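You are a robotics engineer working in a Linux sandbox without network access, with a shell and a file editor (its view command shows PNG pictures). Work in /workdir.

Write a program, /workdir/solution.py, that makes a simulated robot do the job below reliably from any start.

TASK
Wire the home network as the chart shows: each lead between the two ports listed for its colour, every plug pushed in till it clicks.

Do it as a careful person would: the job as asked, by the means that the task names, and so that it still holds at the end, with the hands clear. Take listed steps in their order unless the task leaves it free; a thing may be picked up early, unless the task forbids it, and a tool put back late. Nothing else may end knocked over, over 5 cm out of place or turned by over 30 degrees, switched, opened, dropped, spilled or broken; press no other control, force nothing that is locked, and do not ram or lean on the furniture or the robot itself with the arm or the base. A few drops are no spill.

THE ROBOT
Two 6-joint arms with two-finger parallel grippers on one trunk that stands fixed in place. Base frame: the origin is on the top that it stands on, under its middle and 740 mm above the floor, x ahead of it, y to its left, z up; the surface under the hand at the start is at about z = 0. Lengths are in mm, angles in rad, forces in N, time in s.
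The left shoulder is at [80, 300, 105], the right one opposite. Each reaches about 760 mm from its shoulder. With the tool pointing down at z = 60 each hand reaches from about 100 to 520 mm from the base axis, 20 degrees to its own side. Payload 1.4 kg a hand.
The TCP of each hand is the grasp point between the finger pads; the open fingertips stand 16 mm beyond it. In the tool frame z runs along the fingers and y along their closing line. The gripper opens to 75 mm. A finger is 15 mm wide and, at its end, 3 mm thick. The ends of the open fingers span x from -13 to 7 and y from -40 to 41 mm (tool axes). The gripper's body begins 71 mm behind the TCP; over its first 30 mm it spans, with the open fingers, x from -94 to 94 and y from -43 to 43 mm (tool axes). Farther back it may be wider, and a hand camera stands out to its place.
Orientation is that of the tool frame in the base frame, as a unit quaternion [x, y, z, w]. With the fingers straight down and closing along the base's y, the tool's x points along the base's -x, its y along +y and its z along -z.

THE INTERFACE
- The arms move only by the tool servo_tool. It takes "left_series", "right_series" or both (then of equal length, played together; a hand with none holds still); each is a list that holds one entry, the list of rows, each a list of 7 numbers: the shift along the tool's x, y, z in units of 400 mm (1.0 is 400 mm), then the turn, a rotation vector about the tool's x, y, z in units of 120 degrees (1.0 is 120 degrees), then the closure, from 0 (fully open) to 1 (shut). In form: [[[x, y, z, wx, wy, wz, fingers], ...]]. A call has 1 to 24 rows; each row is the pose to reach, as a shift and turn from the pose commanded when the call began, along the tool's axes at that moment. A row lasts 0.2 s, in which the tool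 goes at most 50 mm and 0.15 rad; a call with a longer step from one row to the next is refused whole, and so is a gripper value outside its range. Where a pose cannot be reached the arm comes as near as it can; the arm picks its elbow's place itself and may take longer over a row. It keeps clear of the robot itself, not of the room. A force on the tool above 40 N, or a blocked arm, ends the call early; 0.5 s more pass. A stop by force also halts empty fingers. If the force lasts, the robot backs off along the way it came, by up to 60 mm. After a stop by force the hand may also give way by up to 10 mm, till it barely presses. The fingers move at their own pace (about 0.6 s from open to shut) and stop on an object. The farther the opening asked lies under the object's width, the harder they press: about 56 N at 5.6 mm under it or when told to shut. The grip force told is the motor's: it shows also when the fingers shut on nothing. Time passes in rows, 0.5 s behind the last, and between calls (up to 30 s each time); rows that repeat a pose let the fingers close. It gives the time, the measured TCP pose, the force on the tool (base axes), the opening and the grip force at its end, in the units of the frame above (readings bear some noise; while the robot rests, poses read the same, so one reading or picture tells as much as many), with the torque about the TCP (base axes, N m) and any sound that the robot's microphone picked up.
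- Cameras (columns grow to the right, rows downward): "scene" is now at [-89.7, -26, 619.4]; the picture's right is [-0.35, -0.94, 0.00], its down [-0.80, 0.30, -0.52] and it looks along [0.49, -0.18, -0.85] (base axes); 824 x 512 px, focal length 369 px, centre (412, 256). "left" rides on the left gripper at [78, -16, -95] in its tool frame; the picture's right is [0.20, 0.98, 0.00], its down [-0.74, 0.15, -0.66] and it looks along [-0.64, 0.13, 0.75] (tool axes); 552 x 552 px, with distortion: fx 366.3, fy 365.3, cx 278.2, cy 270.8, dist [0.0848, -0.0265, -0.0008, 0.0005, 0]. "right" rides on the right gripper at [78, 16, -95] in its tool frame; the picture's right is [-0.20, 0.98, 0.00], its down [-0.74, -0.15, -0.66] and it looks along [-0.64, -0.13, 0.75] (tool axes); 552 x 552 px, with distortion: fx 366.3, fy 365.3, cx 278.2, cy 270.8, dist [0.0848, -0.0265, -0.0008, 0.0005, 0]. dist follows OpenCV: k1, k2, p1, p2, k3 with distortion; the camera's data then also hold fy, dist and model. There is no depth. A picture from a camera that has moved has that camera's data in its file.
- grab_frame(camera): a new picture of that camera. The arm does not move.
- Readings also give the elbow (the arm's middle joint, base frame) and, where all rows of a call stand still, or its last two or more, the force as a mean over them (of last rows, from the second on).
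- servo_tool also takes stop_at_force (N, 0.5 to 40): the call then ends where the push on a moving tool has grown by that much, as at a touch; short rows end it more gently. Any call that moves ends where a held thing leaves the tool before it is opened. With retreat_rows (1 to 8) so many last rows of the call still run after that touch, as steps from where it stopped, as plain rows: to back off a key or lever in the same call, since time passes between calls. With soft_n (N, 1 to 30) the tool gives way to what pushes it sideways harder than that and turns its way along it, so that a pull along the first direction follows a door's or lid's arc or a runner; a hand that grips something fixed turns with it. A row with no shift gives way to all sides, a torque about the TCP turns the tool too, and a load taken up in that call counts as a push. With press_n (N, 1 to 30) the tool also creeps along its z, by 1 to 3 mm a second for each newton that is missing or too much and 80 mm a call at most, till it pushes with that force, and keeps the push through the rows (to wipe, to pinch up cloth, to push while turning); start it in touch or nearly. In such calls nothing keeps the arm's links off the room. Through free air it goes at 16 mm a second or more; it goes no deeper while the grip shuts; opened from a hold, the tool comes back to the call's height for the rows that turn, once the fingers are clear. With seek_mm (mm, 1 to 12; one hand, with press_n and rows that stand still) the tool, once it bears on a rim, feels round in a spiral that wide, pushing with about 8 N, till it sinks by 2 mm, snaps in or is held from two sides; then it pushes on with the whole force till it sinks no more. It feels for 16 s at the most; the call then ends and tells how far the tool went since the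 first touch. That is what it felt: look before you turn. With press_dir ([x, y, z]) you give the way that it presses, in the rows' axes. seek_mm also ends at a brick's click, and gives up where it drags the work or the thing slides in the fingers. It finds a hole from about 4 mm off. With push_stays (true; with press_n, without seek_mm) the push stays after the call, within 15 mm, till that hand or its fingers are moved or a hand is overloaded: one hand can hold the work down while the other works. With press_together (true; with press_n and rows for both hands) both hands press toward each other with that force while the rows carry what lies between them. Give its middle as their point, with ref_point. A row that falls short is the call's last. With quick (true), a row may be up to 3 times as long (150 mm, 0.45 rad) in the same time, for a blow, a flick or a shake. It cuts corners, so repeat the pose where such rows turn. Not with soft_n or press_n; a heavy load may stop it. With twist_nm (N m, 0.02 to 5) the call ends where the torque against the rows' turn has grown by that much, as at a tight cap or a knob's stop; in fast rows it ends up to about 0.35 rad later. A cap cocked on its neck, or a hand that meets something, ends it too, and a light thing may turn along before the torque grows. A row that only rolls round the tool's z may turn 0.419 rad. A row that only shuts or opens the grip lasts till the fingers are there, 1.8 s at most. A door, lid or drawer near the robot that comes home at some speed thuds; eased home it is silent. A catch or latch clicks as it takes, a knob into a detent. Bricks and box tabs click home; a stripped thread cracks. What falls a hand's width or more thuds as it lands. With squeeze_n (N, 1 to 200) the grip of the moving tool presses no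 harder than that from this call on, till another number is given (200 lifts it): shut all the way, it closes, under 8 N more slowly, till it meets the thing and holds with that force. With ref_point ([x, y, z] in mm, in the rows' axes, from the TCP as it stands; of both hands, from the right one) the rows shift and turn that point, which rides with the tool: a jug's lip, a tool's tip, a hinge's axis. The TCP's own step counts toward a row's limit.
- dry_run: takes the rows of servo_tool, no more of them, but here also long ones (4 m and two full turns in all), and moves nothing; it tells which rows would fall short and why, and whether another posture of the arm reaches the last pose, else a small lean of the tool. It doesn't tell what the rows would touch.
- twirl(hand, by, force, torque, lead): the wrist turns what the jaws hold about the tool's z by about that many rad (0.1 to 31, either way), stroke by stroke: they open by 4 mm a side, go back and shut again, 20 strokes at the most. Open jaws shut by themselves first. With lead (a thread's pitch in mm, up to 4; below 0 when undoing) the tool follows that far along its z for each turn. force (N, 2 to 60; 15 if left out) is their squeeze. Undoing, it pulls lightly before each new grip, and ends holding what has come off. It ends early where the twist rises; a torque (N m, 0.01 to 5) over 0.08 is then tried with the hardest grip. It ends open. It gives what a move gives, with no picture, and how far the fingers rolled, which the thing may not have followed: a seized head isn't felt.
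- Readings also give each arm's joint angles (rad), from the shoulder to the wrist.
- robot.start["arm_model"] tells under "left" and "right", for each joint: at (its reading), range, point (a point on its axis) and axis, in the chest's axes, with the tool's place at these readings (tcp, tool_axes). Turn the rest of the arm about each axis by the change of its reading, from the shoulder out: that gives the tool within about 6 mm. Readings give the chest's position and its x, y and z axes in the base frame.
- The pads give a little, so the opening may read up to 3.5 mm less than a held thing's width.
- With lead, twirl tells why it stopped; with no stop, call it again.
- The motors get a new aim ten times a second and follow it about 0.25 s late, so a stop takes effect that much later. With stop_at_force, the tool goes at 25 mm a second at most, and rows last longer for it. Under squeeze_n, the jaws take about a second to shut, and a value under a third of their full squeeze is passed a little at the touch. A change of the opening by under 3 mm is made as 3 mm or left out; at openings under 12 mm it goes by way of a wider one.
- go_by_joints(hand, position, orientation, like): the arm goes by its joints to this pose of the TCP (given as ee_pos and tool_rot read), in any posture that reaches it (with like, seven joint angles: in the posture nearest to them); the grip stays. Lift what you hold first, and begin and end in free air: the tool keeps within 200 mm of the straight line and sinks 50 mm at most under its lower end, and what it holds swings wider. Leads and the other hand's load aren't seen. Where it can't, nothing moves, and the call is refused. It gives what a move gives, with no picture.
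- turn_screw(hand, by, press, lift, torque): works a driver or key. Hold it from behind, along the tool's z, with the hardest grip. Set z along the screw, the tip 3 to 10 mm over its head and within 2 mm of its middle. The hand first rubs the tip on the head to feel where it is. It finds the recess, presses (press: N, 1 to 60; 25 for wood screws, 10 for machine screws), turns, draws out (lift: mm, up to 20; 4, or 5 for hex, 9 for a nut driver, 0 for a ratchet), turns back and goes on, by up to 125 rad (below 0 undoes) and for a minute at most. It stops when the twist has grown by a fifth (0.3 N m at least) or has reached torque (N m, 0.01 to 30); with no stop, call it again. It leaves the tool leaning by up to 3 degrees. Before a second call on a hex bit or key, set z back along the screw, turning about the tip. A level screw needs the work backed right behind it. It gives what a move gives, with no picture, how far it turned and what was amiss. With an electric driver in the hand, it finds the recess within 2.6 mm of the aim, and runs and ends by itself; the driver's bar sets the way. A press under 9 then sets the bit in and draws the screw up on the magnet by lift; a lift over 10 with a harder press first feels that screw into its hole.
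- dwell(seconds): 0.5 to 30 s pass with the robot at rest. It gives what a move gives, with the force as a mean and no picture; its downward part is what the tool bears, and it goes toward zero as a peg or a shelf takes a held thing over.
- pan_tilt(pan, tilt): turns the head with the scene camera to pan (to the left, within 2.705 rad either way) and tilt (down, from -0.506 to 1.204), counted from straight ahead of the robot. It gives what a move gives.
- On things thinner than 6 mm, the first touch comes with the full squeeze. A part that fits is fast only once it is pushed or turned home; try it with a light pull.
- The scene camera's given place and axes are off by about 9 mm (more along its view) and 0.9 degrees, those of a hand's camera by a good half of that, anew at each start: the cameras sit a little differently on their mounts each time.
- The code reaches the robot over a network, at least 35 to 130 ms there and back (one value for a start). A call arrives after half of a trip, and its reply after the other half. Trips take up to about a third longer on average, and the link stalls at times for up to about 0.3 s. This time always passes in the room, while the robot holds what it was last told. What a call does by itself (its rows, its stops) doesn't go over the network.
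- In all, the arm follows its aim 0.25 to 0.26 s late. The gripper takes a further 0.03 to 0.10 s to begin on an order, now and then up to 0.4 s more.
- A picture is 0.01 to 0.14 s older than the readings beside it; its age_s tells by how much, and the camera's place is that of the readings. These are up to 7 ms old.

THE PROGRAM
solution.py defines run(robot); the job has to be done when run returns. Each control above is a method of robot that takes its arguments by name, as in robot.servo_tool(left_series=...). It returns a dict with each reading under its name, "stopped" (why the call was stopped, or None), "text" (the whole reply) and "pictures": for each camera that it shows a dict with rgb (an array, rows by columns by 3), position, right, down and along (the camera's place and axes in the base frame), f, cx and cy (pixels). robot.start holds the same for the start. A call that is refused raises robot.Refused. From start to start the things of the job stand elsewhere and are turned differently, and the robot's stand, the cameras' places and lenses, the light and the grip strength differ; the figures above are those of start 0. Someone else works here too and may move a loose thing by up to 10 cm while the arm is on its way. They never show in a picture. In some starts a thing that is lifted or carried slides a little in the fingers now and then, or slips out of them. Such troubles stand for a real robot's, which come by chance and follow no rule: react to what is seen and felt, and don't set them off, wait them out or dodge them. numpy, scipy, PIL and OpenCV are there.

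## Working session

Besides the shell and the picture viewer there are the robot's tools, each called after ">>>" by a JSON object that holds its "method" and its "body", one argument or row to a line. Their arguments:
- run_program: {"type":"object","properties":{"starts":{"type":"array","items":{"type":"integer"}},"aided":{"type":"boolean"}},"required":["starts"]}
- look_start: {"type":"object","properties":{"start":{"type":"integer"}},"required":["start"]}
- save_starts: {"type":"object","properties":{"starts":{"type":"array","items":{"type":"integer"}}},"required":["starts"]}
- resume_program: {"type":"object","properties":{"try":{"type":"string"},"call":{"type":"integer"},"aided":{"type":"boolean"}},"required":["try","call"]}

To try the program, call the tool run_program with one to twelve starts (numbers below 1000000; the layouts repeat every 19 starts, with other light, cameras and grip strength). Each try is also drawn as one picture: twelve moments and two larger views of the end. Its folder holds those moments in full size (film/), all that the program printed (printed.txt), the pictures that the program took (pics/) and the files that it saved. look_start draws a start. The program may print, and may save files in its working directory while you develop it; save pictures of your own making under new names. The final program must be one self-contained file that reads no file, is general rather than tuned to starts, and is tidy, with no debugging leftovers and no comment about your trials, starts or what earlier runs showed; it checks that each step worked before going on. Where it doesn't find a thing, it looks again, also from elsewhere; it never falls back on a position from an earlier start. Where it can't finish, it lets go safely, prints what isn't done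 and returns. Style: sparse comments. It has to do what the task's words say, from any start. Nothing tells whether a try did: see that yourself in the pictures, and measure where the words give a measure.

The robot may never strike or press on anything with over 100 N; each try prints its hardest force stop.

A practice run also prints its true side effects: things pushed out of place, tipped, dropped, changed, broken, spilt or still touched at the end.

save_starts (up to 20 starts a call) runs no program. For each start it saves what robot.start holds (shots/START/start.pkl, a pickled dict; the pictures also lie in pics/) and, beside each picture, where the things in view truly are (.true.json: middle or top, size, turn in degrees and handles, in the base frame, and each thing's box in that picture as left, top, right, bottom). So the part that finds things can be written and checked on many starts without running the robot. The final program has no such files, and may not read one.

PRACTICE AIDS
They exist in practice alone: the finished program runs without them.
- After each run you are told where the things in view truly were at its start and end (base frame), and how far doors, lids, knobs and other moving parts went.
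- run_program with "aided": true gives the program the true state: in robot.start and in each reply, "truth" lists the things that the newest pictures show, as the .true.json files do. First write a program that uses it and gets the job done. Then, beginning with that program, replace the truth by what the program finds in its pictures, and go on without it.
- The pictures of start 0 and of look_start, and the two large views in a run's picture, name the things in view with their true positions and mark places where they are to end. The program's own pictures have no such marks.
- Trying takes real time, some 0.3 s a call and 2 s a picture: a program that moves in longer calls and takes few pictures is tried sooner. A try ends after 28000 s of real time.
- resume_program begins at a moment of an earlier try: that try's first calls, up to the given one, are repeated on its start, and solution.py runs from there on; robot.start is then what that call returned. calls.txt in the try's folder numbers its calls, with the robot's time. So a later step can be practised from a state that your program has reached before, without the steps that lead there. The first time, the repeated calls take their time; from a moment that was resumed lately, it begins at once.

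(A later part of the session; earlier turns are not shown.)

```bash
cd /workdir && ls && wc -l src/*.py && cat solution.py && df -h /workdir | tail -1
```

```text
dev
pics
runs
shots
solution.py
src
src_old2
src_old3
src_old4
src_old5
src_old6
src_old7
start0
tmp
v
   150 src/a_geom.py
   210 src/b_edges.py
    76 src/c_fingers.py
   339 src/d_plugs.py
    59 src/e_cords.py
    43 src/e_kin.py
   256 src/f_arm.py
   544 src/g_hand.py
   537 src/h_task.py
  2214 total
import sys
sys.path.insert(0,"/workdir/dev")
import har
def run(robot): har.main(robot,limit=2200)
/dev/vda        252G  8.3G   73G  11% /
```

```bash
cd /workdir && cat src/h_task.py
```

```text
# ---------------------------------------------------------------- the job

LEFT, RIGHT = 0, 1
# The leads in their order, each with the end that goes first and how many of its ends must be in before the next.
STEPS = [("purple", LEFT, 2), ("green", RIGHT, 2), ("pink", LEFT, 2), ("teal", LEFT, 1), ("black", RIGHT, 2),
         ("teal", LEFT, 2), ("blue", RIGHT, 2), ("orange", RIGHT, 2), ("red", LEFT, 2), ("yellow", LEFT, 2)]
# Where a lead's plugs can wait: clear of the leads that come before it, and of those that the second end would fall on.
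WAITING = {"purple": (-110, -175), "green": (-190, -90), "pink": (-150, -275), "teal": (-130, -440), "black": (-110, -365),
           "blue": (-185, 30), "orange": (-165, 110), "red": (-100, 240), "yellow": (-110, 130)}
FIRST_LOOKS = {
    "left": [(-110, 250, 90, 0, 10), (-70, 180, 70, 12, 28), (-150, 140, 110, -10, 6), (-120, 30, 90, 5, 20)],
    "right": [(-150, -400, 110, -5, 0), (-70, -330, 70, -12, 28), (-110, -260, 90, 0, 10), (-140, -140, 100, 10, 14)],
}
TABLE = (-330, 0, -520, 380)
CARRY = 85.0
SURE = 0.5


def cord_length(colour):
    return 270.0 if colour in ("red", "yellow", "black") else 350.0


def inward(colour, port):
    """Positive if the lead's other port is to the left of this one."""
    return 1 if port == CHART[colour][RIGHT] else -1


def off_bow(colour, points):
    """How far these points lie outside the bow that the lead makes once it is plugged in."""
    left, right = (PORTS[port] for port in CHART[colour])
    half = (left - right) / 2
    depth = 44 + cord_length(colour) / 2 - 0.0045 * half ** 2

    def spread(back):
        return half * (1 - ramp(back, 40, depth) ** 2) ** 0.7

    back, aside = -points[..., :1], np.abs(points[..., 1:2] - (left + right) / 2)
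    curve = depth * np.sin(np.linspace(0, np.pi / 2, 32))
    gap = np.hypot(back - curve, aside - spread(curve)).min(-1)
    return np.where((aside < spread(back))[..., 0], -gap, gap)


class Sighting:
    def __init__(self, score, plug, fresh=False):
        self.score, self.plug, self.fresh = score, plug, fresh
        self.middle = middle_of(plug)


class Job:
    def __init__(self, robot):
        self.robot, self.plugged, self.loose = robot, {}, {colour: [] for colour in CHART}
        self.first = {colour: first for colour, first, _ in STEPS}
        self.laid = {colour: [] for colour in CHART}
        self.mishap = self.tried_port = self.scene = self.maps = self.located = None
        self.failures, self.rebuffs, self.searches = (dict.fromkeys(CHART, 0) for _ in range(3))
        robot.pan_tilt(pan=0.0, tilt=0.95)
        view = View(robot.grab_frame(camera="scene")["pictures"]["scene"])
        guesses = [turn(a * DEG) @ shift(-x, -60) @ view.told for a in (-4, -2, 0, 2, 4) for x in range(370, 551, 20)]
        self.head = find_row(view, guesses, (160, 15), 12)[0]
        rough = self.head @ inv(view.told)
        self.base = shift(rough[0, 3] + rough[2, 3], rough[1, 3]) @ turn(angles(rough)[0])
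        self.hands = [Hand(robot, side, self.base, self.plugged) for side in ("left", "right")]
        for hand in self.hands:
            for back, up in (0, 0), (-25, 25), (20, 10):
                hand.forget()
                views, agreement = hand.calibrate(np.add(FIRST_LOOKS[hand.side], (back, 0, up, 0, 0)))
                if agreement > 0.64:
                    break
            for view in views:
                self.note_plugs(view)
            hand.withdraw()

    def open_ports(self, colour):
        return [port for port in CHART[colour] if port not in self.plugged]

    def bows(self):
        return [colour for colour in CHART if not self.open_ports(colour)]

    def likely(self, colour):
        return [seen for seen in self.loose[colour] if seen.score > 0.22][:len(self.open_ports(colour))]

    def use(self, hand):
        for other in self.hands:
            if other is not hand:
                other.withdraw()
        return hand

    def hands_for(self, y):
        return self.hands if y > self.base[1, 3] else self.hands[::-1]

    def pick(self, hand, colour, plug, hold):
        black = [seen.middle[1] for seen in self.likely("black")] + [PORTS[port] for port in CHART["black"]]
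        self.scene = self.located = None
        return self.use(hand).pick(colour, plug, hold, plug[1, 3] < max(black) + 80)

    def note_plugs(self, view, sought=None):
        """Brings the places of the loose plugs up to date."""
        x, y, _ = view.T[:3, 3]
        area = (max(x + 15, TABLE[0]), x + 270, max(y - 170, TABLE[2]), min(y + 170, TABLE[3])) if view.on_hand else TABLE
        for colour in CHART:
            if not self.open_ports(colour) or colour == "black" and not view.on_hand:
                continue
            found = [Sighting(score, plug, view.on_hand) for score, plug in find_plugs(view, colour, area, colour == sought)]
            for old in self.loose[colour]:
                spots = carry(old.plug, [(0, 0, 0), (-20, -8, 0), (-20, 8, 0), (-45, 0, 0)])
                same = [new for new in found if np.linalg.norm(new.middle - old.middle) < 12]
                if view.shows(view.project(spots)).all() and not same:
                    old.score *= 0.6 if not view.on_hand else 0.3 if np.hypot(*spots[0, :2] - (x, y)) < 240 else 0.9
                if not same or old.score > same[0].score and (old.fresh or not view.on_hand):
                    found = [new for new in found if new not in same] + [old]
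            self.loose[colour] = sorted((seen for seen in found if seen.score > 0.12), key=lambda seen: -seen.score)[:4]

    def overview(self):
        """Looks at the whole table, unless nothing has been touched since the last time."""
        if self.scene:
            return
        for hand in self.hands:
            hand.withdraw()
        self.scene = view = View(self.robot.grab_frame(camera="scene")["pictures"]["scene"])
        view.T = self.head
        for hand in self.hands:
            view.hide(carry(inv(view.T) @ hand.tool(), FINGERS))
        balance(view)
        self.maps = lead_maps(view, GRID)
        for port, colour in self.plugged.items():
            hide_plug(view, colour, seat(port, shape_of(colour).nose[0]))
        self.note_plugs(view)

    def cord(self, colour, plug=None):
        """The line of a lead, from behind this plug or else from the end that is plugged in."""
        leeway = 12 if plug is None else 4
        if plug is None:
            plug = seat(next(port for port in CHART[colour] if port in self.plugged), 17)
        starts = [(*carry(plug, (-45, y, 0))[:2], heading(plug) + np.pi) for y in range(-leeway, leeway + 1, 2)]
        return trace(self.maps, colour, np.array(starts), 2 * leg_length(colour) - 45)

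    def look_at(self, x, y, z=90, yaw=0.0, sought=None):
        hand = self.use(self.hands_for(y)[0])
        hand.opening = 70
        hand.travel(hand.within_reach(x - 35 * np.cos(yaw), y - 35 * np.sin(yaw), z, yaw), pace=40, rest=3)
        view = hand.look()
        self.note_plugs(view, sought)
        return view

    def places_to_look(self, colour):
        def unsure(z):
            return [(*seen.middle[:2], z) for seen in self.loose[colour] if not (seen.fresh and seen.score > SURE)][:2]

        for z in (90, 110):
            self.overview()
            line = self.cord(colour) if len(self.open_ports(colour)) == 1 else []
            middles = [line[-4]] if len(line) > 25 else [seen.middle for seen in self.likely(colour)]
            if middles:
                yield *np.mean(middles, 0)[:2], z
            yield from unsure(z)
            self.scene = None
        near = np.mean(middles, 0)[1] if middles else PORTS[self.open_ports(colour)[0]]
        yield from sorted([(x, y, 130) for x in (-90, -220) for y in range(-440, 321, 150)],
                          key=lambda place: abs(place[1] - near))[:2 + 5 * self.searches[colour]]
        yield from unsure(80)

    def locate(self, colour):
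        """The loose plugs of a lead, freshly seen, from left to right."""
        if self.located != colour:
            self.search(colour)
        plugs = [seen.plug for seen in self.likely(colour) if seen.fresh]
        self.searches[colour] = 0 if plugs else self.searches[colour] + 1
        across = sum(T[:3, 1] for T in plugs) + np.eye(3)[1]
        return sorted(plugs, key=lambda T: -middle_of(T) @ across)

    def search(self, colour):
        for seen in self.loose[colour]:
            seen.score, seen.fresh = min(seen.score, 0.45), False
        for k, place in enumerate(self.places_to_look(colour)):
            yaw = (0, 20, -20)[(k // 2 + self.searches[colour]) % 3] * DEG
            with suppress(Mishap):
                self.look_at(*place, yaw, colour if k or self.searches[colour] else None)
            if sum(seen.fresh and seen.score > SURE for seen in self.loose[colour]) >= len(self.open_ports(colour)):
                break
        self.located = colour

    def crossed(self, colour, left, right):
        """Whether the legs of a lead cross, so that the plug on the left belongs on the right."""
        if wrap(heading(left) - heading(right)) < 12 * DEG:
            return False
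        self.overview()
        line = self.cord(colour, left)
        ways = np.unwrap(np.arctan2(*np.diff(line, axis=0).T[1::-1]))
        return len(line) > 35 and np.linalg.norm(line[-4] - middle_of(right)) < 30 and ways[-1] - ways[0] < -2

    def expect(self, colour, *plugs):
        """Notes where the loose plugs of a lead should now be."""
        self.loose[colour] = [Sighting(0.45, plug) for plug in plugs if plug is not None]

    def other_leads(self, colour):
        return np.float32(np.max([self.maps[other] for other in CHART if other != colour], 0) > 0.5)

    def crowding(self, colour, mate, ahead):
        """How much lies on each cell of the table, or will once the leads ahead are in."""
        taken = self.other_leads(colour) + (GRID[..., 0] > -6)
        others = [seen.plug for other in CHART if other != colour for seen in self.likely(other)]
        for plug in others + [mate] * (mate is not None):
            along, aside, _ = np.moveaxis(carry(inv(level(plug)), GRID), -1, 0)
            taken += 2 * (np.hypot(along + 22, aside) < 16) + 0.5 * (np.abs(along + 85) < 50) * (np.abs(aside) < 4)
        for other in set(ahead) | set(self.bows()):
            gap = off_bow(other, GRID)
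            taken += 5 * (gap < 8) + 0.06 * ramp(gap, 45, 8)
        return taken

    def spots(self, colour, wishes, mate, ahead=(), beside=0.0):
        """Places to lay a plug, the best first: near a wish and clear of other leads. Beside leaves room to its left."""
        x, y, _ = np.moveaxis(GRID, -1, 0)
        taken = self.crowding(colour, None if beside else mate, ahead)
        stale = sum(30 * (np.hypot(x - T[0, 3], y - T[1, 3]) < 22) for T in self.laid[colour][-3:])
        allowed = (x >= -270) & (x <= -30) & (y >= -490) & (y <= 340) & (x % 4 == 0) & (y % 4 == 0)
        options = []
        for k, wish in enumerate(wishes):
            around = np.moveaxis(np.mgrid[-80:81:2, -80:81:2, 0:1][..., 0], 0, -1) @ wish[:3, :3]
            footprint = (np.abs(around[..., 0] + 24) < 27) & (np.abs(around[..., 1] - beside / 2) < 16 + abs(beside) / 2)
            cost = 2 * cv2.filter2D(taken, -1, np.float32(footprint)) + np.hypot(x - wish[0, 3], y - wish[1, 3]) + stale + 6 * k
            if mate is not None and not beside:
                cost += 3 * np.maximum(25 - (y - mate[1, 3]) * np.sign(wish[1, 3] - mate[1, 3]), 0)
            slack = allowed.copy()
            for port in set(CHART[colour]) & set(self.plugged):
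                slack &= np.linalg.norm(GRID - 110 * wish[:3, 0] - (-40, PORTS[port], 0), axis=-1) < cord_length(colour) - 100
            options += zip(cost[slack], x[slack], y[slack], [heading(wish)] * slack.sum())
        best = {}
        for _, x, y, yaw in sorted(options):
            best.setdefault((x // 20, y // 20, yaw), (x, y, yaw))
        return [lying(colour, *option) for option in list(best.values())[:120]]

    def wishes(self, colour, plug, mate, ahead):
        """Where a plug would lie best, and how far to its left its mate will follow it."""
        if len(self.open_ports(colour)) == 1:
            port = next(port for port in CHART[colour] if port in self.plugged)
            side = np.sign(heading(plug)) if 45 < abs(heading(plug)) / DEG < 135 else inward(colour, port)
            bend = lying(colour, 5 - leg_length(colour), PORTS[port] + 30 * side)
            return [bend @ turn(side * a * DEG) @ shift(leg_length(colour) - 15) for a in (85, 100, 70, 55, 115, 40)], 0.0
        side = 0.0 if mate is None else np.sign(middle_of(plug)[1] - middle_of(mate)[1])
        place = lying(colour, *WAITING[colour])
        if mate is not None and np.linalg.norm((mate - place)[:2, 3]) < 55 and not any(
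                self.blocks(colour, middle_of(mate), other) for other in ahead):
            return [lying(colour, mate[0, 3], mate[1, 3] + 42 * side)], 0.0
        return [place @ shift(0, 20 * side)], -40 * side * (plug[0, 3] > place[0, 3] + 60)

    def ways(self, colour, plug, holds, y):
        """The hands and holds that can take a plug. After a failure another comes first."""
        ways = [(hand, hold) for hold in holds for hand in self.hands_for(y) if hand.takes(colour, plug, hold)]
        plain = [way for way in ways if way[1][1] != np.pi]
        turned = self.failures[colour] % max(len(plain), 1)
        return plain[turned:] + plain[:turned] + ways[len(plain):]

    def fit_for(self, colour, target):
        """Whether a hand that reaches an open port of this lead can take a plug from here."""
        return any(hand.takes(colour, target, along=-4) and any(
            hand.reaches(grasp_pose(colour, seat(port, 15))) for port in self.open_ports(colour)) for hand in self.hands)

    def move_plug(self, colour, plug, mate, ahead=()):
        """Lays a plug in a clear place, from where it can be taken to its port."""
        self.overview()
        wishes, beside = self.wishes(colour, plug, mate, ahead)
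        targets, ways = self.spots(colour, wishes, mate, ahead, beside), self.ways(colour, plug, FIRM + LIGHT, plug[1, 3])
        way = next(((hand, hold) for target in targets if ways and self.fit_for(colour, target) for hand, hold in ways
                    if hand.takes(colour, target, (hold[0], np.pi * (hold[1] == np.pi)))), None)
        if way:
            with suppress(Cramped):
                self.pick(way[0], colour, plug, way[1])
                return self.set_down(way[0], targets, mate, beside)
        return self.fetch(colour, plug, mate, ahead)

    def fetch(self, colour, plug, mate, ahead=()):
        """Draws a plug that cannot be taken, or is not in sight, into the open by its cord."""
        self.overview()
        if plug is not None:
            line, beyond = self.cord(colour, plug)[::-1], 45
        elif len(self.open_ports(colour)) == 1:
            line = self.cord(colour)
            beyond = 2 * leg_length(colour) - 45 - STEP * len(line)
        else:
            raise Mishap("no plug in sight")
        reach = beyond + STEP * np.arange(len(line))[::-1]
        cost = (60 * on_grid(cv2.blur(self.other_leads(colour), (11, 11)), line) + 0.06 * reach
                + 12 * ramp(line[:, 0], -110, -50) + 3 * np.cos(reach / 8 + 2 * self.failures[colour]))
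        for k in np.argsort(cost):
            if not (2 <= k < len(line) - 2 and 60 < reach[k] < leg_length(colour) - 30 and line[k, 0] < -65):
                continue
            way = np.arctan2(*(line[k + 2] - line[k - 2])[1::-1])
            for hand, yaw in [(hand, way + a) for hand in self.hands_for(line[k, 1]) for a in (0, np.pi)]:
                if all(hand.reaches(hand_pose((*line[k, :2], z), yaw)) for z in (16, CRUISE)):
                    self.scene = self.located = None
                    self.use(hand).pinch(colour, line[k - 2:k + 3], yaw, reach[k])
                    return self.set_down(hand, self.targets(hand, mate, ahead), mate)
        raise Cramped("the cord is out of reach")

    def targets(self, hand, mate, ahead=()):
        """Places for the plug that this hand holds."""
        return self.spots(hand.colour, self.wishes(hand.colour, hand.tool() @ hand.held, mate, ahead)[0], mate, ahead)

    def set_down(self, hand, targets, mate, beside=0.0):
        colour, here = hand.colour, hand.tool() @ hand.held
        target = next((T for T in targets if hand.can_lay(T) and self.fit_for(colour, T)), None)
        if target is None:
            unturned = lying(colour, min(here[0, 3], -90), here[1, 3], heading(here))
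            partly = [shift(*T[:3, 3]) @ turn(heading(here) + share * wrap(heading(T) - heading(here)))
                      for share in (0.7, 0.4, 0) for T in targets[:12]]
            target = next((T for T in partly if hand.can_lay(T)), unturned)
        self.expect(colour, target, target @ shift(0, beside) if beside else mate)
        self.laid[colour].append(target)
        route = [raised(level(here), CARRY)]
        if beside:
            route += [raised(shift(*here[:3, 3]), CARRY + 20)] + [shift(-d, 0, 60) @ target for d in (20, 35)]
        hand.bring(*route, shift(0, 0, 55) @ target)
        hand.lay(target)

    def blocks(self, colour, middle, other):
        """Whether a plug that lies here is in the way of another lead."""
        case = (colour, len(self.open_ports(colour)), other)
        behind_plugs = min([seen.middle[0] - 55 for seen in self.likely(other)] + [-140])
        return (off_bow(other, middle) < 14 + 12 * ramp(middle[0], -50, -130)
                or case == ("yellow", 2, "red") and middle[1] > PORTS["firewall LAN"]
                or case == ("teal", 1, "black") and middle[0] > behind_plugs)

    def in_the_way(self, colour, other):
        return [seen.plug for seen in self.likely(colour) if self.blocks(colour, seen.middle, other)]

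    def clear(self, step):
        """Moves the plugs of later leads out from where this lead will lie."""
        colour = STEPS[step][0]
        later = [name for name, _, ends in STEPS[step:] if ends == 2]
        tries = dict.fromkeys(CHART, 0)
        self.overview()
        while True:
            waiting = [other for other in CHART if other != colour and tries[other] < 3 and self.in_the_way(other, colour)]
            if not waiting:
                return
            other = self.located if self.located in waiting and not self.mishap else min(waiting, key=tries.get)
            tries[other] += 1
            with self.attempt(other):
                plugs = self.locate(other)
                blocking = [T for T in plugs if any(T is block for block in self.in_the_way(other, colour))]
                if blocking:
                    # The plug on the side that the lead is to go to, or that the noses point to, moves away from its mate.
                    leftward = WAITING[other][1] - blocking[-1][1, 3] - 20
                    leftward = leftward if abs(leftward) > 70 else heading(blocking[0])
                    plug = blocking[(int(tries[other]) + (leftward > 0)) % len(blocking)]
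                    ahead = later[:(later + [other]).index(other)]
                    self.move_plug(other, plug, next((T for T in plugs if T is not plug), None), ahead)
                    tries[other] += 0.5
                    self.locate(other)

    @contextmanager
    def attempt(self, colour):
        """Where a step fails, the hands put down what they hold."""
        self.mishap = None
        try:
            yield
        except Mishap as mishap:
            self.failures[colour] += 1
            self.rebuffs[colour] += isinstance(mishap, Unseated)
            self.mishap, self.scene, self.located = mishap, None, None
            for hand in self.hands:
                if hand.held is not None:
                    self.put_down(hand)

    def put_down(self, hand):
        colour = hand.colour
        with suppress(Mishap):
            hand.back_out()
            others = [seen.plug for seen in self.loose[colour]] if len(self.open_ports(colour)) == 2 else []
            mate = others[-1] if others else None
            self.set_down(hand, self.targets(hand, mate), mate)
        if hand.held is not None:
            with suppress(Mishap):
                here = hand.tool() @ hand.held
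                hand.lay(lying(colour, min(here[0, 3], -60), here[1, 3], heading(here)))
        if hand.held is not None:
            with suppress(Mishap):
                hand.let_go(hand.width + 10)

    def station(self, hand, helper):
        """A pose in the air for the plug that one hand holds, with its nose toward the other hand."""
        colour, tail = hand.colour, (-120, 0, 0)
        here = carry(level(hand.tool() @ hand.held), tail)
        anchors = [(-100, PORTS[port], PORT_Z) for port in CHART[colour] if port in self.plugged]

        def cost(plug):
            taut = sum(max(np.linalg.norm(carry(plug, tail) - anchor) + 170 - cord_length(colour), 0) for anchor in anchors)
            return np.linalg.norm(carry(plug, tail) - here) + 60 * abs(heading(plug)) + 4 * taut

        trials = [shift(x, y, 110) @ turn(-share * helper.quarter(), -30 * DEG)
                  for x in (-115, -150, -185) for y in range(-330, 171, 25) for share in (0.7, 0.85, 1, 1.15)]
        for plug in sorted(trials, key=cost):
            holds = hand.holding(plug), plug @ grasp_pose(colour, shift(-25))
            if all(hand.reaches(tool, 0.15) for tool in holds) and helper.can_help(plug) and hand.allowed(*holds):
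                return plug
        raise Mishap("no place where the hands can meet")

    def turn_over(self, hand, flip):
        """With the other hand's help, gets the held plug upright and into a firm hold."""
        helper = next(other for other in self.hands if other is not hand)
        station, quarter = self.station(hand, helper), helper.quarter()

        def spin(*strokes):
            for start, end in strokes:
                helper.spin(hand, gap, start, end)
            hand.latch = []
            for plug in (station @ shift(-20) @ turn(0, 25 * DEG), station):
                hand.go(hand.holding(plug), rest=3)
                hand.gripped = hand.width
                hand.examine()

        hand.bring(raised(level(hand.tool() @ hand.held), CARRY), station)
        hand.go(hand.holding(station))
        with helper.helping(hand) as gap:
            if hand.on_side() or not hand.firm():
                spin((0, quarter * hand.on_side()))
                flip = hand.inverted()
            if flip:
                before = np.mean(hand.latch)
                spin((quarter, 0), (quarter, 0))
                if hand.inverted() and np.mean(hand.latch) < before:
                    spin((0, quarter), (0, quarter))
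        self.rebuffs[hand.colour] = 0

    def take(self, colour, plug, mate, port):
        """Gets a plug upright into the firm hold of a hand that reaches the port. Gives that hand."""
        ways = [(hand, hold) for hand, hold in self.ways(colour, plug, FIRM + LIGHT[:3], (plug[1, 3] + 2 * PORTS[port]) / 3)
                if hand.reaches(grasp_pose(colour, seat(port, 15)))]
        if not ways:
            raise Cramped("the plug is out of reach")
        hand, hold = ways[0]
        self.pick(hand, colour, plug, hold)
        self.expect(colour, mate)
        # A plug that keeps failing to go in may be the wrong way up, which a USB plug does not show.
        flip = self.rebuffs[colour] > (1 if shape_of(colour) is USB else 3)
        awry = flip or hand.on_side() or hand.inverted() or not hand.firm()
        if awry and hand.bare() < 6 or not (hand.firm() or hand.on_side() or self.failures[colour] % 2):
            target = next((T for T in self.targets(hand, mate) if hand.takes(colour, T) and hand.can_lay(T)), None)
            if target is None:
                raise Mishap("no place to change the hold")
            hand.bring(raised(level(plug), 60), raised(target, 60))
            hand.retake(target)
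        if flip or hand.on_side() or hand.inverted() or not hand.firm():
            self.turn_over(hand, flip or hand.inverted())
        return hand

    def plug_end(self, colour, setbacks):
        """Plugs in one end of a lead, or lays a plug so that this can be done."""
        plugs, ports = self.locate(colour), self.open_ports(colour)
        if not plugs:
            return self.fetch(colour, None, None)
        if len(plugs) == 2 and self.crossed(colour, *plugs):
            plugs.reverse()
        end = self.first[colour] % len(ports)
        plug, port = plugs[min(end, len(plugs) - 1)], ports[end]
        mate = next((T for T in plugs if T is not plug), None)
        if setbacks % 5 in (2, 4):
            return (self.move_plug if setbacks % 5 == 2 else self.fetch)(colour, plug, mate)
        try:
            hand = self.take(colour, plug, mate, port)
        except Cramped:
            return self.move_plug(colour, plug, mate)
        plug = hand.tool() @ hand.held
        route = [raised(level(plug), CARRY)]
        if mate is not None and abs(mate[1, 3] - plug[1, 3]) < 100:
            route.append(shift(min(plug[0, 3], -30), plug[1, 3] + np.clip(PORTS[port] - plug[1, 3], -120, 120), CARRY))
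        hand.bring(*route, shift(-30, PORTS[port], 72))
        self.tried_port = port
        return hand.plug_in(port)

    def inspect(self, ports):
        """Looks at these ports. Notes which are empty, and pushes home a plug that is only part way in."""
        view = None
        for port in sorted(ports, key=PORTS.get):
            colour = next(colour for colour in CHART if port in CHART[colour])
            with self.attempt(colour):
                if view is None or abs(view.T[1, 3] - PORTS[port]) > 50:
                    view = self.look_at(0, PORTS[port] + 25, 85)
                    view.hidden = view.behind_hand
                if not view.placed:
                    continue
                short = shortfall(view, colour, port)
                if short is None:
                    self.plugged.pop(port, None)
                elif short > 3.5 or port not in self.plugged:
                    self.plugged.pop(port, None)
                    self.mend(port, colour)

    def mend(self, port, colour):
        grasp = grasp_pose(colour, seat(port, 8), (44 * DEG, 0.0))
        hand = self.use(max(self.hands_for(PORTS[port]), key=lambda hand: hand.reaches(grasp)))
        hand.opening, hand.clicked = 25, False
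        hand.travel(shift(0, 0, 30) @ grasp)
        hand.finish(port, colour)

    def wire(self, colour, ends):
        setbacks = 0
        for _ in range(16):
            missing = len(self.open_ports(colour))
            if 2 - missing >= ends or self.searches[colour] > 2:
                break
            self.tried_port = None
            with self.attempt(colour):
                self.plug_end(colour, setbacks)
            if self.mishap and self.tried_port:
                self.inspect([self.tried_port])
            setbacks = 0 if self.tried_port else setbacks + 1
            if setbacks % 5 == 3:
                self.first[colour] = 1 - self.first[colour]
        self.searches[colour] = 0

    def run(self):
        with self.attempt("black"):
            self.locate("black")
        for _ in range(3):
            for step, (colour, _, ends) in enumerate(STEPS):
                if ends == 2 and self.open_ports(colour):
                    with self.attempt(colour):
                        self.clear(step)
                self.wire(colour, ends)
                if ends == 1 and not self.in_the_way(STEPS[step + 1][0], colour):
                    self.wire(colour, 2)
            self.inspect(list(self.plugged))
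            if len(self.bows()) == len(CHART):
                break
        for hand in self.hands:
            with suppress(Mishap):
                hand.withdraw()
        for colour in CHART:
            for port in self.open_ports(colour):
                print(f"Not done: the {colour} lead is not in {port}.")


def run(robot):
    Job(robot).run()
```

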